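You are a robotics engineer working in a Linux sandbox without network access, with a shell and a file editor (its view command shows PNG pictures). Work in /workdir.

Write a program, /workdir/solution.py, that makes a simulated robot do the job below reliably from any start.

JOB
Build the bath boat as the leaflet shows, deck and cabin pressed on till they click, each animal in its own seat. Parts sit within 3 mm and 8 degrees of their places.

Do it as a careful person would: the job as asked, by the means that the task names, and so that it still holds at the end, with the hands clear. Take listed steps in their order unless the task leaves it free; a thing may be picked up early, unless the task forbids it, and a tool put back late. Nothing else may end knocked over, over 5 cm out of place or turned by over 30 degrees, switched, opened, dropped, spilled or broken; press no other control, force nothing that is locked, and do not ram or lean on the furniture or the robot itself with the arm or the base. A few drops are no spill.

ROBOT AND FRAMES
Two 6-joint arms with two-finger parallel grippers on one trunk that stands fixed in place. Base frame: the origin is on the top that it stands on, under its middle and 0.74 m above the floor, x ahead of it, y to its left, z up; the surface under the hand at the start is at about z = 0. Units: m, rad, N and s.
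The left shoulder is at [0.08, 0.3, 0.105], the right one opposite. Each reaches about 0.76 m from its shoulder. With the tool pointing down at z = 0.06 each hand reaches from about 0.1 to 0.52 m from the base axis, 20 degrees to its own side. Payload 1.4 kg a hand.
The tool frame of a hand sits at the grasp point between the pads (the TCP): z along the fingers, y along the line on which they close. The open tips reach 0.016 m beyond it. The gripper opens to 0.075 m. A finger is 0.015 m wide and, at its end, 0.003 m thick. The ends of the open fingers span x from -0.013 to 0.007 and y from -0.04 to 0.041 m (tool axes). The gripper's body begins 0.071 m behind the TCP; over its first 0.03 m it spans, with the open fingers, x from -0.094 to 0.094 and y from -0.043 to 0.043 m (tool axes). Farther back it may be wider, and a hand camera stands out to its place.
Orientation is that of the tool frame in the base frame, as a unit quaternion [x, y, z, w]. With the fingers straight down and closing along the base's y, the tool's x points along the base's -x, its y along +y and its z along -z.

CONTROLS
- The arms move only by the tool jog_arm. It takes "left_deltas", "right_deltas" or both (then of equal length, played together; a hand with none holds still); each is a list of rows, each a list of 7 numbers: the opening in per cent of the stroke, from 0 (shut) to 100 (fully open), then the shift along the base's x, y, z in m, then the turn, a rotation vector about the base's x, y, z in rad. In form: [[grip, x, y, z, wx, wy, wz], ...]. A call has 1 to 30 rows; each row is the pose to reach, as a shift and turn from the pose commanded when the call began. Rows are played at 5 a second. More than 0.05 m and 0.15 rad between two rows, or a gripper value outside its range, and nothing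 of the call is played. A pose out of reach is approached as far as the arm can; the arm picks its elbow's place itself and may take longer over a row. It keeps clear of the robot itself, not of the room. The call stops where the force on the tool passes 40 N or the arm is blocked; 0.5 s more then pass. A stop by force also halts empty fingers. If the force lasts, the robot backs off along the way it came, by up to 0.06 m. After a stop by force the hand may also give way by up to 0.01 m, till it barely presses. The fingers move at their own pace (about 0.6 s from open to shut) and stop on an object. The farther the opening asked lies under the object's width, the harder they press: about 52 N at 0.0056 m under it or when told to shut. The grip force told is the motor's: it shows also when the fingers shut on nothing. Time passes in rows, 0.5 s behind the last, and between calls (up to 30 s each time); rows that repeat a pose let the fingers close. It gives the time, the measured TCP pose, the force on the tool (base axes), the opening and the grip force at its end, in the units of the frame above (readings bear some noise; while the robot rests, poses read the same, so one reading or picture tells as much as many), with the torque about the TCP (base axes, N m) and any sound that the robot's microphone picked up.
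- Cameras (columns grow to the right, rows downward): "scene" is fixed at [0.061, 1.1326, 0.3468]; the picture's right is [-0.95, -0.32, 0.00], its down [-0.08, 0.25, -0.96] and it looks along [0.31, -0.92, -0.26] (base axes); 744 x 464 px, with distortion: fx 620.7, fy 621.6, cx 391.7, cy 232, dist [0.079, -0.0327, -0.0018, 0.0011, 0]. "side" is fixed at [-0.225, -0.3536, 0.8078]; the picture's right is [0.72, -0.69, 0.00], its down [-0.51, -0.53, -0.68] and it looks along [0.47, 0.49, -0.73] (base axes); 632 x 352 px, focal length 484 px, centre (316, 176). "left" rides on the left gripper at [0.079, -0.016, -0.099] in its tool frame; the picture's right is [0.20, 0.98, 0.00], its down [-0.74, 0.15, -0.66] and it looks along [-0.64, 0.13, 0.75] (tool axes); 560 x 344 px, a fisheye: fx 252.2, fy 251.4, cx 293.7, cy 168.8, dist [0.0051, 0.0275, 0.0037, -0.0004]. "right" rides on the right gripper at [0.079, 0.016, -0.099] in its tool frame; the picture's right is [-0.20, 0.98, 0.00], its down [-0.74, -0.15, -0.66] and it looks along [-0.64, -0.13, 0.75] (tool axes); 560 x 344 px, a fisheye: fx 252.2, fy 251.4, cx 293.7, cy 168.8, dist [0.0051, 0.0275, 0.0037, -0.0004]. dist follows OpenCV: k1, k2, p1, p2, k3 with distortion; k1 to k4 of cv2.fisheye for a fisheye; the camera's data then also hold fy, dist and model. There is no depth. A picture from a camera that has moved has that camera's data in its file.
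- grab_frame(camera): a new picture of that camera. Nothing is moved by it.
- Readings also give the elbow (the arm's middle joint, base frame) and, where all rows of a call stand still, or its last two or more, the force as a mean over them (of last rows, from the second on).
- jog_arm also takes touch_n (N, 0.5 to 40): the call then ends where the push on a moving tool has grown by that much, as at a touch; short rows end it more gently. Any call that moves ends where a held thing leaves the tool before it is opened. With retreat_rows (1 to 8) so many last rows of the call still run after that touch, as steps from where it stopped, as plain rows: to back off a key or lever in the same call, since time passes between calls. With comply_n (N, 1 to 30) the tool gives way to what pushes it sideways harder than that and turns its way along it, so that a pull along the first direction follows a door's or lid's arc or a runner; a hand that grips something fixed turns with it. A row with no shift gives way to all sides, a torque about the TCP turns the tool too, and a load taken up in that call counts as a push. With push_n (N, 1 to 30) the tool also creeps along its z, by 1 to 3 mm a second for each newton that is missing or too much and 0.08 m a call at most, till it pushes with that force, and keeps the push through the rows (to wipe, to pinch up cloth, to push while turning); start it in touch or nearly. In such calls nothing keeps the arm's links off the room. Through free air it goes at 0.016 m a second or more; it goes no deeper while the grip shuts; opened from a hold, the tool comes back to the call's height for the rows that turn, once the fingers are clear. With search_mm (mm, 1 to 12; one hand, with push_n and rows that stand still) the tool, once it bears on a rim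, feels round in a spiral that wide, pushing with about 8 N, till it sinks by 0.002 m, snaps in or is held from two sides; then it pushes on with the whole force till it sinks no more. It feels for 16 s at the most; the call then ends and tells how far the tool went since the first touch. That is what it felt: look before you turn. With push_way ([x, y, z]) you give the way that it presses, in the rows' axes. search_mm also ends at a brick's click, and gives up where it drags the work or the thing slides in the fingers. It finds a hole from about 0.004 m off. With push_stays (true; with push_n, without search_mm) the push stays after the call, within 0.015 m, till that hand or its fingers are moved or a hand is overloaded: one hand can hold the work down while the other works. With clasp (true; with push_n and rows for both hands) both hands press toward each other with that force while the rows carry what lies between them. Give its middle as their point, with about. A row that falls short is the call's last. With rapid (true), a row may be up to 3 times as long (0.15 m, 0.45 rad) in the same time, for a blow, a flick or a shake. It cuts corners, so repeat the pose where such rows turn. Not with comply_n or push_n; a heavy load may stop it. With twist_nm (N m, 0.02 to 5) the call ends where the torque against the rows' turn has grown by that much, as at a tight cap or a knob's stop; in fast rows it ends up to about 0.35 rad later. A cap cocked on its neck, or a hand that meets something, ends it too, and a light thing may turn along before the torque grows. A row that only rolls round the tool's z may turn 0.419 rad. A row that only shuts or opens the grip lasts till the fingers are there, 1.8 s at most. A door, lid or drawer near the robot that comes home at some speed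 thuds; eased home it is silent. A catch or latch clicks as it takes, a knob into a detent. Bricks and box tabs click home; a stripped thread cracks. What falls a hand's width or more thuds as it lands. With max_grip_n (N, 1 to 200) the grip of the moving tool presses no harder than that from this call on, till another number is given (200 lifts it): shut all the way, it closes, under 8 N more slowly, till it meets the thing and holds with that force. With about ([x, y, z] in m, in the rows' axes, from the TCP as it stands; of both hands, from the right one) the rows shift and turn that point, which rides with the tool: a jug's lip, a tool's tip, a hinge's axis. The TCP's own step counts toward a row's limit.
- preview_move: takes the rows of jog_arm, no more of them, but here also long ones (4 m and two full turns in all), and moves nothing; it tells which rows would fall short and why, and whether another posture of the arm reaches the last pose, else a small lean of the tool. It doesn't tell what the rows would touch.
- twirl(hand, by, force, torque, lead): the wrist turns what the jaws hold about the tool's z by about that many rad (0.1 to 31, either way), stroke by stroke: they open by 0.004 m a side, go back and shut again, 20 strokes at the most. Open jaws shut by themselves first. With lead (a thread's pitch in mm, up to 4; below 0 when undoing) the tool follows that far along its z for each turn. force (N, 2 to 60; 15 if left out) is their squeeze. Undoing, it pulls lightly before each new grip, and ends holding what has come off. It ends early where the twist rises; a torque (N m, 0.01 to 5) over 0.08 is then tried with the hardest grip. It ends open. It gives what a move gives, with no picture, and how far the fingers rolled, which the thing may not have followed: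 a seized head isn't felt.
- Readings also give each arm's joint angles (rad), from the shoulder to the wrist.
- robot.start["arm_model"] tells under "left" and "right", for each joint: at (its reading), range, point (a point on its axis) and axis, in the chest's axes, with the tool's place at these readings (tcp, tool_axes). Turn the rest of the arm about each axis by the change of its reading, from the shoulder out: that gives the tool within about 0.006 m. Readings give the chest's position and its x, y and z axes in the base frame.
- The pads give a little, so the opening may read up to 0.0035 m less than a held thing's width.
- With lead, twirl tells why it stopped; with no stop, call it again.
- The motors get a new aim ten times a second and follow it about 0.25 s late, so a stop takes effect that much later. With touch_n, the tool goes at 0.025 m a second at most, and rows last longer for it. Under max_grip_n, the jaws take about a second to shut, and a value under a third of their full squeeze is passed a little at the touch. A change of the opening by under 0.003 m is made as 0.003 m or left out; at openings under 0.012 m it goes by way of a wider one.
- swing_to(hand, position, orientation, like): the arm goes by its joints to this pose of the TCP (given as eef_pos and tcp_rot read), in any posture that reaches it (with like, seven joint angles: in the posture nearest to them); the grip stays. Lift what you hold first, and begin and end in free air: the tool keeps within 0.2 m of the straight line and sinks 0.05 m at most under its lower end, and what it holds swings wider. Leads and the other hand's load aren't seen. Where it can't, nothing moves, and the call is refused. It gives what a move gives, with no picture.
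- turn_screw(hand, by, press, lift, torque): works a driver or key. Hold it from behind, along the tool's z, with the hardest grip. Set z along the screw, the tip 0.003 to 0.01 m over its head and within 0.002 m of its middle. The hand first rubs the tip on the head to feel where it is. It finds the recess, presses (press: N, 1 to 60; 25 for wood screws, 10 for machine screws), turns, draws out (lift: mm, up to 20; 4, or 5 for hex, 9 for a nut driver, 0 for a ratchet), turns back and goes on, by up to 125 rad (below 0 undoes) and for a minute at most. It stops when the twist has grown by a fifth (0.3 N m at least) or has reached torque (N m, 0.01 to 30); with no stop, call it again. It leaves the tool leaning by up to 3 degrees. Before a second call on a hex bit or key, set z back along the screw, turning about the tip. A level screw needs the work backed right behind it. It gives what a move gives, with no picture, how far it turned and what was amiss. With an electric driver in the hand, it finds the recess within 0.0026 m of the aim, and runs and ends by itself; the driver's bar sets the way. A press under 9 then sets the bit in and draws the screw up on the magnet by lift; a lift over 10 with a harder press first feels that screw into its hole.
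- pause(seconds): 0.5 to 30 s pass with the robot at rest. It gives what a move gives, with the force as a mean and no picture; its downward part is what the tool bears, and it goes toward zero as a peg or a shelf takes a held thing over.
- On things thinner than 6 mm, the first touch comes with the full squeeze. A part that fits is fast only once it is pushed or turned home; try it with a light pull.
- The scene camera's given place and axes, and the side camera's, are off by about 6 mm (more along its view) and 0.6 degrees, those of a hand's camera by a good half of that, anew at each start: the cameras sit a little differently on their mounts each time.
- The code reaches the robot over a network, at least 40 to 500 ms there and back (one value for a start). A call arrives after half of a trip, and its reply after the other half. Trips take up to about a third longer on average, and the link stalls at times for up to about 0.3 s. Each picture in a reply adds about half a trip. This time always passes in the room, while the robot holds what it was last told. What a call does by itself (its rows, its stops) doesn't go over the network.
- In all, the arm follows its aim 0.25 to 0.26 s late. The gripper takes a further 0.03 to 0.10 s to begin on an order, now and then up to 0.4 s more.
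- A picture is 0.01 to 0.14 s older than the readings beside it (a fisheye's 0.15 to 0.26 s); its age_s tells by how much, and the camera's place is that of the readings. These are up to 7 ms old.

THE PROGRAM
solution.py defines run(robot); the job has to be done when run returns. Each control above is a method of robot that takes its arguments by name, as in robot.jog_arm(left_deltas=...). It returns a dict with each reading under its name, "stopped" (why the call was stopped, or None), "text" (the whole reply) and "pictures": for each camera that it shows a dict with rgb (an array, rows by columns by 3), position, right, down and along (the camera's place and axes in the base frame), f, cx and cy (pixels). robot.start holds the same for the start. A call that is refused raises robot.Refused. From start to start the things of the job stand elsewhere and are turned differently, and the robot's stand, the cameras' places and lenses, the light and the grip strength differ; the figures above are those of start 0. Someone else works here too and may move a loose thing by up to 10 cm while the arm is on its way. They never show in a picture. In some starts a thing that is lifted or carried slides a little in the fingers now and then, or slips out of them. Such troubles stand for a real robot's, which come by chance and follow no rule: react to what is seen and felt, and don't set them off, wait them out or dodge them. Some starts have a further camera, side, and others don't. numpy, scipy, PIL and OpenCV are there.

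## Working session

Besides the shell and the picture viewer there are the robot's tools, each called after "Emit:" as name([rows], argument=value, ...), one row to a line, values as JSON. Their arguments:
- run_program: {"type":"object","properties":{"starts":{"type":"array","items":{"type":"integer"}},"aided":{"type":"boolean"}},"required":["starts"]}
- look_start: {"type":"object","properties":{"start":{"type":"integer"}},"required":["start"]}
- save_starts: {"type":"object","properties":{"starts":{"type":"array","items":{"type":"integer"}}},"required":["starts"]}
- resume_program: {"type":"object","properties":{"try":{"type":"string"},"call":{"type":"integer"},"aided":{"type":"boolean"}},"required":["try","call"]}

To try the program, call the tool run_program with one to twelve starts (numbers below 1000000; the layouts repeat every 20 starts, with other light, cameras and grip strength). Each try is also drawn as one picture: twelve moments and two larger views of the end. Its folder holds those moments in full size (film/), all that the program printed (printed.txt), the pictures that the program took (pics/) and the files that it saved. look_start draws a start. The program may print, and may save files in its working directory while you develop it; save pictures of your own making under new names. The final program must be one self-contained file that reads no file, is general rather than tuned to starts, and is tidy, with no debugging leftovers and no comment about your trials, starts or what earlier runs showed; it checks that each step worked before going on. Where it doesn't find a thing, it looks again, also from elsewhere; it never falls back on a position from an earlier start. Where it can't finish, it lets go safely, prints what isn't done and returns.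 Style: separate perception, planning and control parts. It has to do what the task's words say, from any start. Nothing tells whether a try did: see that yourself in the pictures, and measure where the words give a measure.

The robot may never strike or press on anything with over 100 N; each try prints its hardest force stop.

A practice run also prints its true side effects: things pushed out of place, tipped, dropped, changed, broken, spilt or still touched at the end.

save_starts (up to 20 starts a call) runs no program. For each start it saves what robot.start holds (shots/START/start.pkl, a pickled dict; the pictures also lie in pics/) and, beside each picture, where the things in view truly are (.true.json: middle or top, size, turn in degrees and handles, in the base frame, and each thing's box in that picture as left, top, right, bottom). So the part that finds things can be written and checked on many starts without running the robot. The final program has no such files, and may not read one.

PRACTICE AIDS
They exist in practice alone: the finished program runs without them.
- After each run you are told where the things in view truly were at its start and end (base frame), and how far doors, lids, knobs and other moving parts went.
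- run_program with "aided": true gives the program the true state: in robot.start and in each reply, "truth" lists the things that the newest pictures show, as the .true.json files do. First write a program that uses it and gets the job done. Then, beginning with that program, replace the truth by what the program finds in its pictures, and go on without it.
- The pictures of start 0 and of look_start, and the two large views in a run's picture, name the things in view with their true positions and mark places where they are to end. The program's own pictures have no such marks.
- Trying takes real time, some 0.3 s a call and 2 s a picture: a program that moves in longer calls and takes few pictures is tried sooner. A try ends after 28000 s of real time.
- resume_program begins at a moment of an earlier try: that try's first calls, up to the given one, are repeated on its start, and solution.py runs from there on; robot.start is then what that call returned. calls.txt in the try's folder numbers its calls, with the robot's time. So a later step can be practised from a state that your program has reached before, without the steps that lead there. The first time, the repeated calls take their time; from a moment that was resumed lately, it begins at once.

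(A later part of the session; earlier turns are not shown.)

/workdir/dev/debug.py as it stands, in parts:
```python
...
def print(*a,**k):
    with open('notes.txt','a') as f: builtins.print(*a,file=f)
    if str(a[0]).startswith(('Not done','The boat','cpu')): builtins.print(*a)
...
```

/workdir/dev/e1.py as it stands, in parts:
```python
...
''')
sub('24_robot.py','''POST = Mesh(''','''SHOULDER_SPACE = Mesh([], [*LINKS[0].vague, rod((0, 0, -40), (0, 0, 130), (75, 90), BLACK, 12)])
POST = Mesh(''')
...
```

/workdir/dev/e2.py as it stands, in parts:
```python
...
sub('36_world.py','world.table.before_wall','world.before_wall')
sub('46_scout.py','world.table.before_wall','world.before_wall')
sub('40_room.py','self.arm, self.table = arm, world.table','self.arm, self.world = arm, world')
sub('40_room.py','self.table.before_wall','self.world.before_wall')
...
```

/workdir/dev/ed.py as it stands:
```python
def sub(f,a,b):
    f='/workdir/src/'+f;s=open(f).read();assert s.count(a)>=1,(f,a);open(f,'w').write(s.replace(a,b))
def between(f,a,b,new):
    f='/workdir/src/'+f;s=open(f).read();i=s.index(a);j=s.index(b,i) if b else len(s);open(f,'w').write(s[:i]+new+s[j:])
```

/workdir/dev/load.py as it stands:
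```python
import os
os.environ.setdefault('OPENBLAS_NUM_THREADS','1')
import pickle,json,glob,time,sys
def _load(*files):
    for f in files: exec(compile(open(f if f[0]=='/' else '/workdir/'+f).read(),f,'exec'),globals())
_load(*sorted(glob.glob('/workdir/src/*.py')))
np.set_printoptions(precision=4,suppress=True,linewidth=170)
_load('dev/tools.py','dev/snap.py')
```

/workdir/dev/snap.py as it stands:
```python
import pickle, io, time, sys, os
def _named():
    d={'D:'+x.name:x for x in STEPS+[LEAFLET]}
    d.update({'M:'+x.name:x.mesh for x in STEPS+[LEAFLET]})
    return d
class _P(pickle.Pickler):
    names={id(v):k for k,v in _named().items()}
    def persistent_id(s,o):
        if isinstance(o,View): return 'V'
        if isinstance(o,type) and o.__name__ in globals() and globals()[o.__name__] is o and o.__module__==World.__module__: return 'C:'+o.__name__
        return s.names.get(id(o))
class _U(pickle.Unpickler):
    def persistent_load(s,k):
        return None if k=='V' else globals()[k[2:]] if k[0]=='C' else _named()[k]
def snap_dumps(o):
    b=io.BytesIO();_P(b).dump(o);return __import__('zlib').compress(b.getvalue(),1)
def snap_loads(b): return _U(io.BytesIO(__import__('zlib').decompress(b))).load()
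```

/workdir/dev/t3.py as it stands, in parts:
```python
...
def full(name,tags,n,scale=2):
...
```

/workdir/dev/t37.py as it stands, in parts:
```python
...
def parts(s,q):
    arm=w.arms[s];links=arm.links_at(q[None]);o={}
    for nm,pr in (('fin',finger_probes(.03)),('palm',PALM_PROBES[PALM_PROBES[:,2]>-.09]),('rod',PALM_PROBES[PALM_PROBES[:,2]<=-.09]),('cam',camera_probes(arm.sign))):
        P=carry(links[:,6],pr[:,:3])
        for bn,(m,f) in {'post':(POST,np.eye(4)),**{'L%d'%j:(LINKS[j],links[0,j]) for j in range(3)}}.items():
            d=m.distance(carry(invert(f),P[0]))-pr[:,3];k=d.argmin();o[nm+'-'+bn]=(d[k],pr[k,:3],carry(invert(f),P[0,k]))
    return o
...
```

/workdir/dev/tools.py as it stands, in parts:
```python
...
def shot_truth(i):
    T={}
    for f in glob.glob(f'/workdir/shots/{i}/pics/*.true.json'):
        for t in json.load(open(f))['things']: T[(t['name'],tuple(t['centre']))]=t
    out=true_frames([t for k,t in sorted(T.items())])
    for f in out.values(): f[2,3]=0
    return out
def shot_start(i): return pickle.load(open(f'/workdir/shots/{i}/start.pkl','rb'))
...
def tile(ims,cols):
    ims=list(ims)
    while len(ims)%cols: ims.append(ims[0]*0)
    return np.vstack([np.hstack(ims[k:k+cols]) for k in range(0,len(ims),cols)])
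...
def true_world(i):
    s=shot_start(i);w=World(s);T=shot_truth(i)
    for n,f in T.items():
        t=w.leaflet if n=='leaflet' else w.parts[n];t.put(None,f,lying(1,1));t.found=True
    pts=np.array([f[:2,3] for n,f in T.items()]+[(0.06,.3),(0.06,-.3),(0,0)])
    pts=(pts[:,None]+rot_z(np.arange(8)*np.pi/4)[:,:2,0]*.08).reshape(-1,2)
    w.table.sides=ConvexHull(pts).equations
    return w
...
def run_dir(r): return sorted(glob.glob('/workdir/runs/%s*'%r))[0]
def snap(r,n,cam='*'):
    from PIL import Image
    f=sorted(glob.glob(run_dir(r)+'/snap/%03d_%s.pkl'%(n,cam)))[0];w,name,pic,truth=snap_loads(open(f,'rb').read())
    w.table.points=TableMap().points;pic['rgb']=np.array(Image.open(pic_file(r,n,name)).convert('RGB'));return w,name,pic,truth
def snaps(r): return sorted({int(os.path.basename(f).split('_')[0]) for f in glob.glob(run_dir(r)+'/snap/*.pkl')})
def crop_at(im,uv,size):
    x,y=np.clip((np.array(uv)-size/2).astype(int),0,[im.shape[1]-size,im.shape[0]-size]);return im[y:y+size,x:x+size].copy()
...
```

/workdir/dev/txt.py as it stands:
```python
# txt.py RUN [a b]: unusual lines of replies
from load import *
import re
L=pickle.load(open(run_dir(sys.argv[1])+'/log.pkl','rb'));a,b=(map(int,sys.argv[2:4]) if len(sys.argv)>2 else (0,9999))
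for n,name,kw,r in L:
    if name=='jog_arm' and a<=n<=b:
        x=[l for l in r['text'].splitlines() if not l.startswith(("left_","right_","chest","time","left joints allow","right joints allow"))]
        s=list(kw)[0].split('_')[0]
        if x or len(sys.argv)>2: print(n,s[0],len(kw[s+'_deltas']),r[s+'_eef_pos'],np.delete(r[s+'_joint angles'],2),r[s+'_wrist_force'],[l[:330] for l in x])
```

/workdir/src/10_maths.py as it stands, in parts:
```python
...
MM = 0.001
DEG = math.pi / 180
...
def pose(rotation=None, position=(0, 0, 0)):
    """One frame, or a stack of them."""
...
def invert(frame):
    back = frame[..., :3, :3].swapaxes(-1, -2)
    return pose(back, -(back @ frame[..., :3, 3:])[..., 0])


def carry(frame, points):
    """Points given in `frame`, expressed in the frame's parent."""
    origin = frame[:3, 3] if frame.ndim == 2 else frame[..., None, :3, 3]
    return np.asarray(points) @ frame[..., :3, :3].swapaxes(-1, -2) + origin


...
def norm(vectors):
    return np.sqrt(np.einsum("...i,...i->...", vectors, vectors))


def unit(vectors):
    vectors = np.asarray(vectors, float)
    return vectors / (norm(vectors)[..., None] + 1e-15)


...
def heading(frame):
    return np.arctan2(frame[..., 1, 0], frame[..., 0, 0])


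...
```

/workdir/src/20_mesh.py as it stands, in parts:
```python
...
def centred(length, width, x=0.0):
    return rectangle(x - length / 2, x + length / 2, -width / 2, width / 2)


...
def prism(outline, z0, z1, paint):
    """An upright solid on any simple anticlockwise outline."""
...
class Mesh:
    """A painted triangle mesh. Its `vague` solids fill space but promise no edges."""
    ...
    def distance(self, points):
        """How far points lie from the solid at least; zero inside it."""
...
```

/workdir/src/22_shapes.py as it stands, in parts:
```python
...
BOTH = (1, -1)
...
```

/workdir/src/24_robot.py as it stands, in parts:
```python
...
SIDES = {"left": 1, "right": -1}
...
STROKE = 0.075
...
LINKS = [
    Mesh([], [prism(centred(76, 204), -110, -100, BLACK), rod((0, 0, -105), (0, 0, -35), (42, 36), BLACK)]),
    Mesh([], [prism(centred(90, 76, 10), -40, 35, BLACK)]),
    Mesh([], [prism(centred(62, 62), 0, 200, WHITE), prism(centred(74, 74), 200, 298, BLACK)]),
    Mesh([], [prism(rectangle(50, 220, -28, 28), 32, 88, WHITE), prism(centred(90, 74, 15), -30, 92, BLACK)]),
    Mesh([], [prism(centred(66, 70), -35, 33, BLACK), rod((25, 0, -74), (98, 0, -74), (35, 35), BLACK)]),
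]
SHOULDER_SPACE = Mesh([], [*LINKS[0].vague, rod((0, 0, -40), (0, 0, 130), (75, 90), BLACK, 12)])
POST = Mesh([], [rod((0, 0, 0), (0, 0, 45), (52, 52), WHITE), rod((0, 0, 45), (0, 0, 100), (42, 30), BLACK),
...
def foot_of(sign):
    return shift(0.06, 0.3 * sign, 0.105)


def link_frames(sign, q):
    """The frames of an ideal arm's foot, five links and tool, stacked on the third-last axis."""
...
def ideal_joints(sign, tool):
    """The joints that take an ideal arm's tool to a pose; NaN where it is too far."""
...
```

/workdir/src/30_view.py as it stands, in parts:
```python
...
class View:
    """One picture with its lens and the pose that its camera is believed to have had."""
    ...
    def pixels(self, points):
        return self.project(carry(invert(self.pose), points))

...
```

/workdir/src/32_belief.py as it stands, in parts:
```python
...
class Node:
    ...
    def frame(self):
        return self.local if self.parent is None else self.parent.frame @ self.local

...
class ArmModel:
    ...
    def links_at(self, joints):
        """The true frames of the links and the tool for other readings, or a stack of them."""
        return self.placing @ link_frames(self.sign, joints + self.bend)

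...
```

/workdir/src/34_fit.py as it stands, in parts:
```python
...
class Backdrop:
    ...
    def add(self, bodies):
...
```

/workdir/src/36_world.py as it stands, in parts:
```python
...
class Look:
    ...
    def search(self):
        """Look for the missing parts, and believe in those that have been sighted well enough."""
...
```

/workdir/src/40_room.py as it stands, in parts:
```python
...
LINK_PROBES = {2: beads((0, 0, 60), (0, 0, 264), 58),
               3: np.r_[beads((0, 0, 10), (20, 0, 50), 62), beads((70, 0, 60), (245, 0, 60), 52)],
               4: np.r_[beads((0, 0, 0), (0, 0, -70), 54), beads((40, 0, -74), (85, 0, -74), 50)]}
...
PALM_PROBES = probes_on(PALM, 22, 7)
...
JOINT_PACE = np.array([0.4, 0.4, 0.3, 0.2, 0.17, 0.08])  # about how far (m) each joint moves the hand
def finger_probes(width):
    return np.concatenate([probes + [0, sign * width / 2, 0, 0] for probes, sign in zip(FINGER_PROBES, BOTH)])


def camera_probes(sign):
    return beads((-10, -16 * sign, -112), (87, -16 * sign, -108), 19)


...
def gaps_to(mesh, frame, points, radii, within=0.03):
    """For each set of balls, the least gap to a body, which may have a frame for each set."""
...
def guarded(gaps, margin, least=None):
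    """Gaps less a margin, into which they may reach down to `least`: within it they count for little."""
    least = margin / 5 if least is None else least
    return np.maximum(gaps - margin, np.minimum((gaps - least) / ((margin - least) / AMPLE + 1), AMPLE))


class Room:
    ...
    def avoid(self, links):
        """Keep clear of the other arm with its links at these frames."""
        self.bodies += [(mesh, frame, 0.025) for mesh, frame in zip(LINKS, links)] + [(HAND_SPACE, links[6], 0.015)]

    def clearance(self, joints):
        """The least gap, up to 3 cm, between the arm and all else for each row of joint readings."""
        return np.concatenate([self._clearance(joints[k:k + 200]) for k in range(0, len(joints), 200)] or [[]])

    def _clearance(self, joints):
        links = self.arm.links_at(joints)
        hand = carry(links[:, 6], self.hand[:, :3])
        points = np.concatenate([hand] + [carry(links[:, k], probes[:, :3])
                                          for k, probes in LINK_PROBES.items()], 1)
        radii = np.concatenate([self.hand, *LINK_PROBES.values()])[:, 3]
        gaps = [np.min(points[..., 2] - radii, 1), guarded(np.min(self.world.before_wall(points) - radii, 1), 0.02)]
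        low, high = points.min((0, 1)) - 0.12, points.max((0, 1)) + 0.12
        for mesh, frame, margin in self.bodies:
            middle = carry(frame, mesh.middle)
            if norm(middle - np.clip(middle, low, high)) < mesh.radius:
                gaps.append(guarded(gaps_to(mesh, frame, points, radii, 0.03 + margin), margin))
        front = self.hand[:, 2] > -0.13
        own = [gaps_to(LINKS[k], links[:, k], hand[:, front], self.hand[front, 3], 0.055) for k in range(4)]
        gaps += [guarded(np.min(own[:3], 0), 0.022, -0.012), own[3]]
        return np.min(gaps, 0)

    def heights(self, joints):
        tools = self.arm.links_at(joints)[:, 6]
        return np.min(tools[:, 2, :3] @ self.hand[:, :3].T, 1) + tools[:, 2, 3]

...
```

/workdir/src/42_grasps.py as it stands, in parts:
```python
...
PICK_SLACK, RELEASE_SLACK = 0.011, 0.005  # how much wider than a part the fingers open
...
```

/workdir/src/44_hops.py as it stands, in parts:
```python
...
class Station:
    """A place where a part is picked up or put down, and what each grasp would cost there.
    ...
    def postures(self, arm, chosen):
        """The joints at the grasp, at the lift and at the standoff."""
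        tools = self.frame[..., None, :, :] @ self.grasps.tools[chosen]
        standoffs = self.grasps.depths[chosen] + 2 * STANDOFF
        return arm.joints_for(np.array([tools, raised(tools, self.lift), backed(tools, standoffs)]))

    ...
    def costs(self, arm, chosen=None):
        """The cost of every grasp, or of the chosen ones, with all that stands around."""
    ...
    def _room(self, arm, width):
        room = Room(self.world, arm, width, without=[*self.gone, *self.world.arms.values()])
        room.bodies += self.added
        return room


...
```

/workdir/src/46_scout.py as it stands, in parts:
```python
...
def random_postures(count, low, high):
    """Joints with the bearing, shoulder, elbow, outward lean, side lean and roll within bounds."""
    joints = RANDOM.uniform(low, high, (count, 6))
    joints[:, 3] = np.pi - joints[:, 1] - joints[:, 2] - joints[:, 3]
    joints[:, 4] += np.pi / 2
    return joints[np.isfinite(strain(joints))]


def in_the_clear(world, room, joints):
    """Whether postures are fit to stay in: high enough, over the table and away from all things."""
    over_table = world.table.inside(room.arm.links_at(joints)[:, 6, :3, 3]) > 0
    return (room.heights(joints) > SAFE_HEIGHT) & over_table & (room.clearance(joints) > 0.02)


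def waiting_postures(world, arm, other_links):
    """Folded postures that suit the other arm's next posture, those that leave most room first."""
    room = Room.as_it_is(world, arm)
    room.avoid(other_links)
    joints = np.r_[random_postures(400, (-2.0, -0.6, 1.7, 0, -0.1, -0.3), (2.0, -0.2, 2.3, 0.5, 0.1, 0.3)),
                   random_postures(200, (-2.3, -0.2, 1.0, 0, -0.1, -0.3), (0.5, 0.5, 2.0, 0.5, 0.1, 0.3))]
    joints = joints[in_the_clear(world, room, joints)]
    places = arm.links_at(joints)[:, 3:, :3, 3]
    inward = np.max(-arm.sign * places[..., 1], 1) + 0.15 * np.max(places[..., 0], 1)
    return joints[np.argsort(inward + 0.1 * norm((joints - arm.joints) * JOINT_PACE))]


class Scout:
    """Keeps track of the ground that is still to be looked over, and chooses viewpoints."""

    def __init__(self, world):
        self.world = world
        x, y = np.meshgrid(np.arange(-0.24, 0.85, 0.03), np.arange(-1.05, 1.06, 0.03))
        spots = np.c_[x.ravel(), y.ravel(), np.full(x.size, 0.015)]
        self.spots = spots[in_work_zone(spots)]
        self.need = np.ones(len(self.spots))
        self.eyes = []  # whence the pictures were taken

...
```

Emit:
run_program(starts=[0], aided=true)

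```text
start 0: the program crashed; ended at 300 s after 1531 calls; force stops 0; side effects: none; picture: runs/021_start0/film.png
truly, at the start (base frame, m): boat hull middle [0.333, 0.373, 0.02], turned 91.0 degrees; ballast weight middle [0.497, 0.14, 0.008], turned 137.0 degrees; paddle wheel middle [0.303, 0.645, 0.022], turned -134.0 degrees; wheel hood middle [0.299, -0.211, 0.008], turned 70.0 degrees; cabin roof middle [0.13, 0.501, 0.012], turned -113.0 degrees; boat funnel middle [0.415, 0.322, 0.017], turned -146.0 degrees; boat funnel middle [0.244, 0.216, 0.017], turned 137.0 degrees; flag mast middle [0.14, 0.248, 0.034], turned 21.0 degrees; toy lifebuoy middle [0.445, 0.228, 0.005], turned 14.0 degrees; toy lion middle [0.367, 0.022, 0.026], turned 24.0 degrees; toy giraffe middle [0.371, 0.17, 0.035], turned -10.0 degrees; toy fox middle [0.434, -0.014, 0.027], turned 153.0 degrees; boat deck middle [0.476, 0.501, 0.013], turned -92.0 degrees; boat cabin middle [0.462, -0.08, 0.017], turned 89.0 degrees; boat leaflet middle [0.66, 0.348, 0.133], turned -90.0 degrees
truly, at the end (base frame, m): boat hull middle [0.333, 0.373, 0.02], turned 91.0 degrees; ballast weight middle [0.497, 0.14, 0.008], turned 137.0 degrees; paddle wheel middle [0.303, 0.645, 0.022], turned -134.0 degrees; wheel hood middle [0.299, -0.211, 0.008], turned 70.0 degrees; cabin roof middle [0.13, 0.501, 0.012], turned -113.0 degrees; boat funnel middle [0.415, 0.322, 0.017], turned -146.0 degrees; boat funnel middle [0.244, 0.216, 0.017], turned 137.0 degrees; flag mast middle [0.14, 0.248, 0.034], turned 21.0 degrees; toy lifebuoy middle [0.445, 0.228, 0.005], turned 14.0 degrees; toy lion middle [0.367, 0.022, 0.026], turned 24.0 degrees; toy giraffe middle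 [0.371, 0.17, 0.035], turned -10.0 degrees; toy fox middle [0.434, -0.014, 0.027], turned 153.0 degrees; boat deck middle [0.476, 0.501, 0.013], turned -92.0 degrees; boat cabin middle [0.462, -0.08, 0.017], turned 89.0 degrees
cpu 26.268801573 calls 1531
Traceback (most recent call last):
  File "solution.py", line 3217, in run
    try: _run(LOG)
         ~~~~^^^^^
  File "solution.py", line 3178, in run
    p0=np.array([.17,-.13,.13]);q=at(side,R,p0);print(side,yaw,q,d.travel(arm,q,.1));d.set_fingers(arm,grip*STROKE/100)
                                                                 ~~~~~~~~^^^^^^^^^^
  File "solution.py", line 2578, in travel
    self.follow(arm, np.concatenate([np.linspace(a, b, int(norm((b - a) * JOINT_PACE) / 0.04) + 2)[1:]
    ~~~~~~~~~~~^^^^^^^^^^^^^^^^^^^^^^^^^^^^^^^^^^^^^^^^^^^^^^^^^^^^^^^^^^^^^^^^^^^^^^^^^^^^^^^^^^^^^^^
  File "solution.py", line 2569, in follow
    self.send(arm, commands + commands[-1:])
    ~~~~~~~~~^^^^^^^^^^^^^^^^^^^^^^^^^^^^^^^
  File "solution.py", line 2536, in send
    self._take_reply(arm)
    ~~~~~~~~~~~~~~~~^^^^^
  File "solution.py", line 2552, in _take_reply
    raise Setback(f"the {arm.side} arm fell short", 0.5)
<run_path>.Setback: the left arm fell short
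```

```bash
cd /workdir/dev; python3 txt.py 021_ 1520 1535 | cut -c1-330 | tail -3; cat > t43.py <<'E'
from load import *
import re,collections
D=pickle.load(open(run_dir(sys.argv[1])+'/prev.pkl','rb'))
zs=np.linspace(.125,.016,8)
for key,(R,res) in D.items():
    print(key,'tool x',R[:,0].round(1),collections.Counter(m for x,y,r in res for m in re.findall(r'row \d+: ([^;]*)',r)[:1]))
    G={}
    for x,y,r in res:
        m=re.search(r'\(row (\d+): ([^;]*); short by ([\d.]+)',r)
        G[round(x,4),round(y,4)]='  .' if 'every row' in r else '  ?' if not m else '  #' if m[1]=='1' else '  j' if 'body' not in m[2] else '%3.0f'%((zs[int(m[1])-1]+float(m[3]))*1000)
    xs=sorted({k[0] for k in G});ys=sorted({k[1] for k in G})
    print('  y\\x',' '.join('%3.0f'%(x*1000) for x in xs))
    for y in ys: print('%5.0f'%(y*1000),' '.join(G[x,y] for x in xs))
print(res[100][2])
E
python3 t43.py 021_
```

```text
1531 l 18 [0.2103, -0.1343, 0.1773] [1.148 0.698 0.674 1.517 1.559 1.07 ] [-0.5, 1.4, 0.2] ['left hand out of reach, approached as far as the arm can: row 15 (row 15: joint 4 at its end (1 is at the shoulder); short by 0.011 m and 0.052 rad)']
('right', 0, 45) tool x [-0. -1.  0.] Counter({"the arm would meet the robot's body": 225})
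  y\x -40 -28 -15  -2  10  22  35  48  60  72  85  98 110 122 135 148 160 172 185
 -260  57   #   #   #   #   #   #   #   #   #   #   #   #   #   #  86  58   .   .
 -248   .  69   #   #   #   #   #   #   #   #   #   #   #   #  96  67   .   .   .
 -235   .   .  59  96   #   #   #   #   #   #   #   #   #  91  61  22   .   .   .
 -222   .   .  32  75  75  75  75 104 123   # 123 113  91  82  65  27   .   .   .
 -210   .   .  26  74  75  75  75  94 114 122 114 105  90  82  67  22   .   .   .
 -198   .   .   .  39  75  75  75  86 104 110 103  93  86  79  63   .   .   .   .
 -185   .   .   .   .  35  75  76  81  90  96  90  85  80  72  57   .   .   .   .
 -172   .   .   .   .   .  20  48  71  79  83  81  76  70  63  48   .   .   .   .
 -160   .   .   .   .   .   .  29  56  68  73  72  65  59  49   .   .   .   .   .
 -148   #   # 123  90  58  26   .  32  51  59  58  49  33   .   .   .   .   .   .
 -135   #   #   #   #  96  53   .   .   .  23  20   .   .   .   .   .   .   .   .
 -122   #   #   #   #  94  51  43  43   .   .   .   .   .   .   .   .   .   .   .
 -110   #   #   #   #   # 123  86  53  53   .   .   .   .   .   .   .   .   .   .
  -98   #   #   #   #   #   # 120  80  56  43   .   .   .   .   .   .   .   .   .
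  -85   #   #   #   #   #   # 122  85  59  45   .   .   .   .   .   .   .   .   .
  -72   #   #   #   #   #   # 122  84  59  47   .   .   .   .   .   .   .   .   .
  -60   #   #   #   #   #   # 119  83  64  46   .   .   .   .   .   .   .   .   .
  -48   #   #   #   #   #   # 117  89  71  42  21   .   .   .   .   .   .   .   .
  -35   #   #   #   #   #   # 116  95  75  51  21   .   .   .   .   .   .   .   .
  -22   #   #   #   #   #   # 120 109  75  58  21   .   .   .   .   .   .   .   .
('right', 90, 45) tool x [-1.  0.  0.] Counter({"the arm would meet the robot's body": 135, 'joint 4 at its end (1 is at the shoulder)': 42, 'joint 4, 6 at its end (1 is at the shoulder)': 1})
  y\x -40 -28 -15  -2  10  22  35  48  60  72  85  98 110 122 135 148 160 172 185
 -260   #   #   #   #   #   #   #   #   #   #   #   #   #   #  51  39  34  27   .
 -248   #   #   #   #   #   #   #   #   #   #   #   #   #   #   .  21   .   .   .
 -235   #   #   #   #   #   #   #   #   #   #   #   #   #  94   .   .   .   .   .
 -222   #   #   #   #   #   #   #   #   #   #   #   #  99  63   .   .   .   .   .
 -210   #   #   #   #   #   #   #   #   # 107 101  88  75   .   .   .   .   .   .
 -198  69  74  77  79  80   #  76  77  77  77  77  76  56   .   .   .   .   .   .
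 -185  20  29  41  52  65  75  77  77  77  77  77  76  28   .   .   .   .   .   .
 -172   .  25  33  44  53  65  76  77  77  77  76  44   .   .   .   .   .   .   .
 -160   .   .  25  32  38  43  45  45  45  44  34   .   .   .   .   .   .   .   .
 -148   .   .   .   .   .   .   .   .   .   .   .   .   .   .   .   .   .   .   .
 -135   .   .   .   .   .   .   .   .   .   .   .   .   .   .   .   .   .   .   .
 -122   .   .   .   .   .   .   .   .   .   .   .   .   .   .   .   .   .   .   .
 -110   .   .   .   .   .   .   .   .   .   .   .   .   .   .   .   .   .   .   .
  -98 105  68  20   .   .   .   .   .   .   .   .   .   .   .   .   .   .   .   .
  -85 119  78  27  20  20   .   .   .   .   .   .   .   .   .   .   .   .   .   .
  -72 110  70  65  66  65  54  30   .   .   .   .   .   .   .   .   .   .   .   .
  -60   #   # 120  89  74  67  67  36   .   .   .   .   .   .   .   .   .   .   .
  -48   #   #   # 125 112 110   #   # 120  86  52   .   .   .   .   .   .   .   .
  -35   #   #   #   #   #   #   #   #   # 112  73  41   .   .   .   .   .   .   .
  -22   #   #   #   #   #   #   #   #   # 125  88  54   .   .   .   .   .   .   .
('right', 0, 100) tool x [-0. -1.  0.] Counter({"the arm would meet the robot's body": 255})
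  y\x -40 -28 -15  -2  10  22  35  48  60  72  85  98 110 122 135 148 160 172 185
 -260   #   #   #   #   #   #   #   #   #   #   #   #   #   #   #   #   #  77   .
 -248  90   #   #   #   #   #   #   #   #   #   #   #   #   #   #   #  85  58   .
 -235  20  77   #   #   #   #   #   #   #   #   #   #   #   # 124  79  22   .   .
 -222  21  58  76  76  75  75  75 105 123   # 123 113  91  82  76  60  24   .   .
 -210   .  47  76  75  75  75  75  94 114 122 114 105  90  82  76  47   .   .   .
 -198   .  29  75  75  75  75  75  86 104 111 104  94  86  80  75  31   .   .   .
 -185   .   .  26  74  75  75  76  81  90  96  90  85  80  74  57   .   .   .   .
 -172   .   .   .   .   .  20  49  71  80  83  81  76  70  63  48   .   .   .   .
 -160   .   .   .   .   .   .  29  57  69  73  72  67  59  49  20   .   .   .   .
 -148   #   # 121  87  57  24   .  33  51  59  58  50  33   .   .   .   .   .   .
 -135   #   #   #   #  95  54   .   .   .  24  20   .   .   .   .   .   .   .   .
 -122   #   #   #   #  94  51  43  43  43  41   .   .   .   .   .   .   .   .   .
 -110   #   #   #   #   #   #   # 110  73  53  47   .   .   .   .   .   .   .   .
  -98   #   #   #   #   #   #   #   # 106  69  48   .   .   .   .   .   .   .   .
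  -85   #   #   #   #   #   #   #   # 111  73  50   .   .   .   .   .   .   .   .
  -72   #   #   #   #   #   #   #   # 111  73  55  21   .   .   .   .   .   .   .
  -60   #   #   #   #   #   #   #   # 109  78  59  29   .   .   .   .   .   .   .
  -48   #   #   #   #   #   #   #   # 108  81  63  36   .   .   .   .   .   .   .
  -35   #   #   #   #   #   #   #   # 111  91  65  42   .   .   .   .   .   .   .
  -22   #   #   #   #   #   #   #   # 120 101  67  47   .   .   .   .   .   .   .
('left', 0, 45) tool x [-0.  1.  0.] Counter({'joint 4 at its end (1 is at the shoulder)': 261, "the arm would meet the robot's body": 59})
  y\x -40 -28 -15  -2  10  22  35  48  60  72  85  98 110 122 135 148 160 172 185
 -260   #   #   #   #   #   #   #   #   #   #   #   #   #   #   #   #   #   #   #
 -248   #   #   #   #   #   #   #   #   #   #   #   #   #   #   #   #   #   #   #
 -235   #   #   #   #   #   #   #   #   #   #   #   #   #   #   #   #   #   #   #
 -222   #   #   #   #   #   #   #   #   #   #   #   #   #   #   #   #   #   #   #
 -210   #   #   #   #   #   #   #   #   #   #   #   #   #   #   #   #   #   #   #
 -198   #   #   #   #   #   #   #   #   #   #   #   #   #   #   #   #   #   #   #
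 -185   #   #   #   #   #   #   #   #   #   #   #   #   #   #   #   #   #   #   #
 -172   #   #   #   #   #   #   #   #   #   #   #   #   #   #   #   #   #   #   #
 -160   #   #   #   #   #   #   #   #   #   #   #   #   #   #   #   #   #   #   #
 -148   #   #   #   #   #   #   #   #   #   #   #   #   #   #   #   #   #   #   #
 -135   #   #   #   #   #   #   #   #   #   #   #   #   #   #   #   #   #   #   #
 -122   #   #   #   #   #   #   #   #   #   #   #   #   #   #   #   #   #   #   #
 -110   #   #   #   #   #   #   #   #   #   #   #   #   #   #   #   #   #   #   #
  -98   #   #   #   #   #   #   #   #   #   #   #   #   #   #   #   #   #   #   #
  -85   #   #   #   # 113  79  44   .   .   .   .   .   .   .   #   #   #   #   #
  -72   #   #   #   # 106  73  40   .   .   .   .   .   .   .   .   .   .   .   .
  -60   #   #   # 112  78  63   .   .   .   .   .   .   .   .   .   .   .   .   .
  -48   #   #   #  94  65  65  65  65  33   .   .   .   .   .   .   .   .   .   .
  -35   #   #   #   #   # 110 109  67  65  29   .   .   .   .   .   .   .   .   .
  -22   #   #   #   #   #   # 120 109  65  55   .   .   .   .   .   .   .   .   .
left hand would fall short: row 1, 2, 3, 4, 5, 6, 7, 8 (row 1: joint 4 at its end (1 is at the shoulder); short by 0.211 m and 0.506 rad; no clear posture reaches the last pose from here)
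```

```bash
cd /workdir/dev; sed -n '/def distance/,/^    def \|^    @/p' ../src/20_mesh.py; cat > t44.py <<'E'
from load import *
import re
from scipy.optimize import least_squares
S=[] # side,q,width,kind (0 boundary,1 free)
zs=np.linspace(.125,.016,8)
for (side,yaw,grip),(R,res) in pickle.load(open(run_dir('021_')+'/prev.pkl','rb')).items():
    for x,y,r in res:
        m=re.search(r'\(row (\d+): ([^;]*); short by ([\d.]+)',r)
        if 'every row' in r: z,k=.016,1
        elif m and m[1]!='1' and 'body' in m[2]: z,k=zs[int(m[1])-1]+float(m[3])-.002,0
        else: continue
        if x<.15 or k==0: S.append((side,ideal_joints(SIDES[side],pose(R,(x,y,z))),grip*STROKE/100,k))
n1=len(S)
for s,qs,r in pickle.load(open(run_dir('019_')+'/prev.pkl','rb')):
    m=re.search(r'short: row (\d+).*?: ([^;]*)',r);k=int(m[1])-1 if m else len(qs)
    if not m: S.append((s,qs[-1],.03,1))
    elif k>8 and 'body' in m[2]: S.append((s,(qs[k]+qs[k-1])/2,.03,0))
kind=np.array([s[3] for s in S]);print(n1,len(S),(kind==0).sum())
P=[];
for side,q,wd,k in S:
    sg=SIDES[side];L=link_frames(sg,q);groups=[finger_probes(wd)[::2],PALM_PROBES[PALM_PROBES[:,2]>-.09],PALM_PROBES[PALM_PROBES[:,2]<=-.09],camera_probes(sg)]
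    pts=np.concatenate([carry(L[6],g[:,:3]) for g in groups]+[carry(L[j],LINK_PROBES[j][:,:3]) for j in (3,4)]);groups+=[LINK_PROBES[3],LINK_PROBES[4]]
    rad=np.concatenate([g[:,3] for g in groups]);grp=np.concatenate([np.full(len(g),i) for i,g in enumerate(groups)])
    P.append([carry(invert(L[j]),pts) for j in range(3)]+[pts])
P=np.array(P,np.float32)/MM;rad=rad/MM
def box(p,lo,hi):
    d=np.maximum(lo-p,p-hi);return norm(np.maximum(d,0))+np.minimum(d.max(-1),0)
names='fx fy ftop l1a l1b l1y l1top l2x l2y l2low p1 p1h p2 p2h rod mpalm mrod mcam mL3 mL4'.split()
x0=np.array([44,108,-45,-50,50,44,40,38,38,-35,58,50,45,100,28,0,0,0,0,0.])
ax=unit([-175,0,480])
def G(x):
    fx,fy,ft,a,b,c,d,e,f,g,p1,h1,p2,h2,r3=x[:15];r=rad+np.r_[0,x[15:]][grp];far=(grp>=4)*500;far2=far+(grp==2)*500
    v=P[:,3]-[0,0,80];t=np.maximum(v@ax,0)
    return np.stack([box(P[:,0],[-fx,-fy,-200],[fx,fy,ft])+far,box(P[:,1],[a,-c,-45],[b,c,d])+far,box(P[:,2],[-e,-f,g],[e,f,200])+far2,
      box(P[:,3],[-p1,-p1,-99],[p1,p1,h1]),box(P[:,3],[-p2,-p2,-99],[p2,p2,h2]),norm(v-t[...,None]*ax)-r3],1)-r
def res(x):
    g=G(x).min((1,2));return np.r_[np.where(kind==0,g,np.minimum(g,0)),(x-x0)*.15]
r=least_squares(res,x0,loss='soft_l1',f_scale=2,diff_step=None,max_nfev=25,x_scale=3);x=r.x
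print(dict(zip(names,x.round().tolist())));g=G(x);gm=g.min((1,2));w=g.reshape(len(g),-1).argmin(1);body,gg=w//g.shape[2],grp[w%g.shape[2]]
for b in range(6):
    for k in range(6):
        m=(body==b)&(gg==k)
        if (m&(kind==0)).sum()>2: print('foot l1 l2 p1 p2 rod'.split()[b],'fin palm rod cam L3 L4'.split()[k],(m&(kind==0)).sum(),np.percentile(gm[m&(kind==0)],[0,10,50,90,100]).round(),'free min',gm[m&(kind==1)].min(initial=99).round())
E
time python3 t44.py
```

```text
    def distance(self, points):
        """How far points lie from the solid at least; zero inside it."""
        low, cell, field = self._field
        at = (points - low) / cell
        within = np.clip(at, 0, np.array(field.shape) - 1)
        index, beyond = (within + 0.5).astype(np.intp), norm(at - within)
        near = field[index[..., 0], index[..., 1], index[..., 2]]
        return cell * np.sqrt(near ** 2 + beyond * (beyond + 2 * FIELD_MARGIN))

739 1067 571
{'fx': 42.0, 'fy': 117.0, 'ftop': -47.0, 'l1a': -50.0, 'l1b': 51.0, 'l1y': 30.0, 'l1top': 52.0, 'l2x': 39.0, 'l2y': 17.0, 'l2low': -38.0, 'p1': 51.0, 'p1h': 47.0, 'p2': 27.0, 'p2h': 103.0, 'rod': 21.0, 'mpalm': -11.0, 'mrod': 21.0, 'mcam': -6.0, 'mL3': -7.0, 'mL4': -27.0}
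foot fin 131 [-12.  -6.   0.   7.  14.] free min -19.0
foot palm 10 [-9. -2.  3.  5.  6.] free min 1.0
l1 palm 25 [-11. -10.  -3.   7.  16.] free min 3.0
l1 cam 61 [-8. -5.  1.  5.  9.] free min -4.0
l2 fin 33 [-3. -2. -1.  5. 10.] free min 1.0
l2 palm 46 [-7. -3.  3.  8. 11.] free min -2.0
l2 cam 91 [-8. -6. -1.  6. 10.] free min 1.0
p1 fin 25 [-11.  -8.   1.   5.   7.] free min -7.0
p2 fin 23 [-4. -2.  0.  4.  4.] free min 6.0
p2 palm 22 [-6. -3. -0.  6.  6.] free min -7.0
rod palm 45 [-14. -11.  -3.   6.  10.] free min 8.0
rod rod 3 [-1. -1. -0.  2.  3.] free min 26.0
rod cam 29 [-8. -2.  5.  8.  9.] free min 4.0
rod L4 21 [-12.  -7.   6.  10.  11.] free min -11.0
real	1m47.445s
user	1m42.970s
sys	0m0.352s
```

```bash
cd /workdir/dev; cat > e4.py <<'E'
from ed import *
sub('24_robot.py','SHOULDER_SPACE =','FOOT_SPACE = Mesh([], [prism(centred(68, 218), -110, -55, BLACK)])  # the robot keeps its hands out of it\nSHOULDER_SPACE =')
between('40_room.py','        front = self.hand[:, 2] > -0.13','    def heights','''        return np.min(gaps + self._own_gaps(joints), 0)

    def _own_gaps(self, joints):
        """The gaps that the robot itself insists on. It goes by its readings."""
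        links, probes = link_frames(self.arm.sign, joints), self.hand[self.hand[:, 2] > -0.13]
        hand = carry(links[:, 6], probes[:, :3])

        def gaps(mesh, frame):
            return gaps_to(mesh, frame, hand, probes[:, 3], 0.05)

        return [*(guarded(gaps(FOOT_SPACE, foot_of(sign)), 0.018, 0) for sign in BOTH),
                *(guarded(gaps(LINKS[k], links[:, k]), 0.015, -0.008) for k in (1, 2)),
                gaps(LINKS[3], links[:, 3])]

''')
between('46_scout.py','    room.avoid(other_links)\n','\n\nclass Scout','''    joints = np.r_[random_postures(400, (-2.0, -0.6, 1.7, 0, -0.1, -0.3), (2.0, -0.2, 2.3, 0.5, 0.1, 0.3)),
                   random_postures(200, (-2.3, -0.2, 1.0, 0, -0.1, -0.3), (0.5, 0.5, 2.0, 0.5, 0.1, 0.3))]
    joints = joints[in_the_clear(world, room, joints)]
    room.avoid(other_links)
    places = arm.links_at(joints)[:, 3:, :3, 3]
    inward = np.max(-arm.sign * places[..., 1], 1) + 0.15 * np.max(places[..., 0], 1)
    return joints[np.argsort(inward + 0.1 * norm((joints - arm.joints) * JOINT_PACE) - 100 * room.clearance(joints).clip(max=0.02))]
''')
E
PYTHONPATH=. python3 e4.py; cat > t42.py <<'E'
from t29 import *
def show(w,p):
    for a in w.arms.values():
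        a.balks=[];st=Station(w,p,p.frame);c=st.costs(a)+st.grasps.costs;o=np.argsort(c)[:np.isfinite(c).sum()];print(' ',a.side,len(o))
        seen=set()
        for k in o:
            q=st.postures(a,np.array([k]))[0,0];key=tuple((q/.3).round())
            if key not in seen and len(seen)<4: seen.add(key);print('    ',st.grasps.kinds[k],c[k].round(1),q.round(2),(np.ravel(st._room(a,st.grasps.widths[k]+PICK_SLACK)._own_gaps(q[None]))/MM).round(1))
if __name__=='__main__':
  for r,nm in (('020_start43','lion'),('020_start51','giraffe'),('020_start49','giraffe'),('020_start48','lion')):
    w=snap(r,[n for n in snaps(r) if n>150][0])[0];p=w.parts[nm];print(r,nm,p.frame[:2,3],heading(p.frame)/DEG);show(w,p)
  for i in range(20):
    w=true_world(i)
    for p in w.parts.values():
        if min(FOOT_SPACE.distance(carry(invert(foot_of(s)),p.frame[:3,3])) for s in BOTH)<.055: print(i,p.name,p.frame[:2,3]);show(w,p)
E
python3 t42.py
```

```text
020_start43 lion [ 0.0444 -0.1696] -109.65539028907276
  left 0
  right 0
020_start51 giraffe [ 0.0344 -0.174 ] 131.43887255011072
  left 0
  right 2
     [ 1  0  7 45] 2.8 [ 1.7  -0.39  2.35  1.18  1.56  0.2 ] [32.   1.4  4.5  1.7 50. ]
     [  1  20   7 135] 4.4 [ 2.32 -0.23  2.35  1.28  1.8  -0.72] [32.   1.1  3.4  5.6 50. ]
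020_start49 giraffe [ 0.0126 -0.138 ] 123.23167127144227
  left 2
     [  0  30   2 345] 2.2 [1.43 0.58 1.64 0.78 1.05 1.8 ] [32.   1.5 35.  35.  50. ]
  right 29
     [  0  10   5 150] 0.3 [ 2.21 -0.17  2.42  1.01  1.74 -0.95] [32.   3.1 23.4 26.8 50. ]
     [  0   0   5 330] 0.6 [ 1.57 -0.36  2.52  1.02  1.59  1.55] [32.   2.4 15.6 19.6 50. ]
     [  0  20   5 345] 0.8 [ 1.31 -0.08  2.43  1.03  1.3   0.99] [32.   2.3 17.8 23.2 50. ]
     [  0  20   5 135] 0.9 [ 2.24  0.05  2.29  1.1   1.82 -0.64] [32.   7.7 35.  28.  50. ]
020_start48 lion [ 0.0536 -0.0794] 109.71827090569818
  left 5
     [  0  10   5 345] 0.9 [1.41 0.47 1.65 0.97 1.39 1.44] [32.  28.1 35.  35.  50. ]
     [  0  20   5 345] 0.9 [1.34 0.51 1.65 0.97 1.22 1.36] [32.  25.6 35.  35.  50. ]
     [  0  10   2 345] 1.1 [1.41 0.46 1.65 0.98 1.39 1.44] [32.  29.9 35.  35.  50. ]
     [  0  20   2 345] 1.7 [1.34 0.51 1.64 0.99 1.22 1.36] [32.  27.1 35.  35.  50. ]
  right 31
     [  0  20   5 315] 0.4 [ 1.19 -0.21  2.5   0.73  1.18  1.69] [32.   3.8 35.  35.  50. ]
     [  0  10   5 345] 0.5 [ 1.34 -0.04  2.3   0.85  1.36  1.3 ] [32. 32. 35. 35. 50.]
     [  0  30   5 315] 0.6 [ 1.07 -0.13  2.54  0.68  1.01  1.54] [32.   3.9 35.  35.  50. ]
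     [  0  20   5 345] 0.9 [1.24 0.05 2.27 0.87 1.21 1.17] [32. 32. 35. 35. 50.]
0 mast [0.1479 0.251 ]
  left 24
     [ 0 20  4 90] 0.5 [ 0.07 -0.14  2.5   1.06  1.42  0.41] [23.8 32.   3.2  6.2 50. ]
     [ 1 10  6 75] 0.5 [ 0.26 -0.36  2.44  1.18  1.5   0.36] [29.  32.   3.2  3.2 50. ]
     [ 2 20  6 90] 0.7 [ 0.07 -0.18  2.45  1.15  1.42  0.41] [25.3 32.   3.7  7.5 50. ]
     [ 0 10  4 90] 0.8 [ 0.15 -0.35  2.57  1.03  1.48  0.51] [15.6 32.   2.1  4.1 50. ]
  right 0
1 roof [ 0.124 -0.171]
  left 26
     [  6  10   5 345] 1.8 [1.3  0.82 1.07 1.24 1.39 1.35] [32.   3.2 35.  35.  50. ]
     [  6 -40   5 255] 2.1 [ 1.45  0.3   1.97  0.13  1.51 -0.04] [32.   4.9 35.  35.  50. ]
     [  6 -40   5 240] 2.1 [ 1.39  0.32  1.93  0.18  1.31 -0.29] [32.   7.8 35.  35.  50. ]
     [  6 -40   5 225] 2.2 [ 1.35  0.37  1.85  0.3   1.13 -0.56] [32.   8.5 35.  35.  50. ]
  right 206
     [3 0 5 0] 0.6 [ 0.97 -0.32  2.5   0.91  1.56  0.65] [32.  10.  24.1 26.4 50. ]
     [  3 -10   5   0] 0.7 [ 1.09 -0.49  2.58  0.88  1.68  0.77] [32.   4.7 10.5 18.6 50. ]
     [ 0 10  5 90] 1.0 [ 1.4  -0.13  2.4   0.97  1.64 -0.48] [32.   2.5  1.7  3.2 50. ]
     [ 2 10  5 90] 1.1 [ 1.45 -0.06  2.34  0.97  1.63 -0.44] [32.  14.4  3.9  7.2 50. ]
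3 lion [ 0.0294 -0.1601]
  left 0
  right 48
     [ 0 10  5 15] 0.3 [ 2.21 -0.23  2.44  0.98  1.68 -0.8 ] [32.   3.  18.7 25.2 50. ]
     [ 0 20  5 15] 0.6 [ 2.31 -0.07  2.38  1.03  1.78 -0.68] [32.   3.5 20.  22.9 50. ]
     [ 0 10  5 30] 0.7 [ 2.28 -0.3   2.5   0.98  1.71 -1.  ] [32.   2.5 12.7 15.9 50. ]
     [ 0  0  2 30] 0.8 [ 2.12 -0.42  2.52  0.98  1.56 -1.16] [32.   2.5  8.9 12.3 50. ]
5 mast [ 0.0417 -0.1394]
  left 10
     [ 1 30  6 75] 0.9 [1.34 0.67 1.36 1.09 1.03 1.5 ] [32.  11.3 35.  35.  50. ]
     [ 1 30  6 90] 1.1 [1.35 0.5  1.64 0.83 1.05 1.81] [32.  10.4 35.  35.  50. ]
     [ 2 30  6 90] 1.1 [1.35 0.52 1.67 0.78 1.05 1.82] [32.   9.9 35.  35.  50. ]
     [ 1 40  6 90] 1.3 [1.29 0.52 1.71 0.72 0.87 1.78] [32.  11.8 35.  35.  50. ]
  right 59
     [  0   0   4 105] 0.1 [ 1.53 -0.25  2.45  0.89  1.56  0.83] [32.   3.4 35.  35.  50. ]
     [ 0  0  4 90] 0.2 [ 1.49 -0.29  2.48  0.9   1.56  1.05] [32.   3.1 29.9 30.2 50. ]
     [  0 -10   4 105] 0.2 [ 1.66 -0.39  2.52  0.86  1.7   0.96] [32.   3.1 27.9 29.5 50. ]
     [ 0  0  4 60] 0.3 [ 1.45 -0.4   2.55  0.94  1.56  1.54] [32.   3.2 22.6 27.  50. ]
7 giraffe [0.1456 0.2264]
  left 40
     [  0  10   5 255] 0.2 [ 0.36 -0.32  2.52  1.04  1.47  0.58] [23.3 32.   3.3  6.9 50. ]
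     [  0  20   5 255] 0.3 [ 0.28 -0.12  2.46  1.07  1.4   0.48] [22.3 32.   9.4 16.7 50. ]
     [  0  10   5 240] 0.3 [ 0.46 -0.27  2.49  1.03  1.49  0.42] [26.4 32.   2.8  4.9 50. ]
     [  0  10   2 255] 0.3 [ 0.36 -0.32  2.51  1.05  1.47  0.58] [23.8 32.   3.4  7.2 50. ]
  right 0
9 ballast [ 0.143 -0.241]
  left 2
     [  0 -50   1  90] 2.5 [ 1.25  0.75  1.3   0.5   0.82 -0.85] [32.  10.1 35.  35.  50. ]
  right 2
     [ 0 30  3 90] 1.5 [ 0.75  0.14  2.32  1.16  1.59 -0.06] [32.   5.2  2.6  1.6 50. ]
9 giraffe [ 0.0071 -0.1388]
  left 1
     [ 0 40  2  0] 2.2 [1.37 0.56 1.75 0.64 0.87 1.79] [32.   1.8 35.  35.  50. ]
  right 35
     [  0   0   5 330] 0.6 [ 1.68 -0.42  2.53  0.97  1.56  1.83] [32.   4.7 10.1 13.6 50. ]
     [  0  10   5 150] 0.6 [ 2.23 -0.09  2.33  0.97  1.68 -0.75] [32.  26.2 35.  35.  50. ]
     [  0   0   5 210] 0.7 [ 2.18 -0.43  2.53  0.97  1.56 -1.86] [32.   6.9  9.1 12.7 50. ]
     [ 0 30  2  0] 0.9 [1.29 0.04 2.37 1.01 1.15 0.85] [32.   3.  34.6 35.  50. ]
11 giraffe [ 0.027  -0.1743]
  left 0
  right 29
     [  0  10   5 120] 0.4 [ 2.21 -0.22  2.44  1.    1.66 -0.6 ] [32.   3.   2.7  4.  50. ]
     [  0  20   5 120] 0.7 [ 2.28 -0.04  2.36  1.06  1.73 -0.51] [32.   2.9  3.3  3.9 50. ]
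     [  0  10   5 135] 0.9 [ 2.29 -0.28  2.48  1.    1.68 -0.78] [32.   2.2  8.3 16.3 50. ]
     [  0   0   5 120] 1.1 [ 2.1  -0.39  2.51  0.96  1.56 -0.71] [32.   2.5  2.4  3.8 50. ]
12 fox [0.1034 0.184 ]
  left 36
     [  0  20   5 105] 0.7 [1.22 0.03 2.3  1.1  1.54 0.06] [ 3.  32.   3.   2.7 50. ]
     [  0  20   5 120] 1.1 [1.1  0.02 2.32 1.1  1.49 0.19] [ 2.4 32.   3.3  3.4 50. ]
     [ 0 20  2 75] 1.2 [ 1.46  0.01  2.31  1.11  1.63 -0.21] [ 1.8 32.   2.5  2.3 50. ]
     [  0  10   5 135] 1.3 [ 1.03 -0.2   2.44  1.02  1.49  0.39] [ 1.8 32.   3.3  7.1 50. ]
  right 0
15 lifebuoy [0.118 0.454]
  left 251
     [0.  0.  1.5 0. ] 0.1 [-1.36 -0.2   2.41  0.87  1.59  0.39] [18.1 32.   8.7 13.6 50. ]
     [0.  0.  1.5 0. ] 0.2 [-1.41 -0.22  2.43  0.88  1.59  0.6 ] [ 5.8 32.  31.1 33.9 50. ]
     [0.  0.  1.5 0. ] 0.2 [-1.09 -0.22  2.44  0.88  1.58 -0.65] [11.5 32.   5.8 11.8 50. ]
     [ 0.  10.   1.5  0. ] 0.2 [-1.24  0.01  2.27  0.98  1.59 -0.02] [32.  32.  12.2 12.2 50. ]
  right 0
17 ballast [ 0.105 -0.195]
  left 0
  right 0
```

```bash
cd /workdir/dev; cat > t45.py <<'E'
from load import *
ims=[]
for i,nm in ((17,'ballast'),(11,'giraffe'),(3,'lion'),(9,'ballast')):
    s=shot_start(i);T=shot_truth(i)
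    for c in ('scene','side'):
        if c not in s['pictures']: ims.append(np.zeros((400,400,3),np.uint8));continue
        p=s['pictures'][c];v=View(p);uv=v.pixels(T[nm][:3,3]);S=4
        im=cv2.resize(p['rgb'][:,:,::-1],None,fx=S,fy=S,interpolation=cv2.INTER_CUBIC)
        for q in carry(foot_of(-1),np.array([(a*.038,b*.102,-.1) for a in (-1,1) for b in (-1,1)])): cv2.circle(im,tuple((v.pixels(q)*S).astype(int)),3,(0,0,255),-1)
        ims.append(crop_at(im,uv*S,400))
cv2.imwrite('v/a.png',tile(ims,4))
E
python3 t45.py
```

```text
(no output)
```

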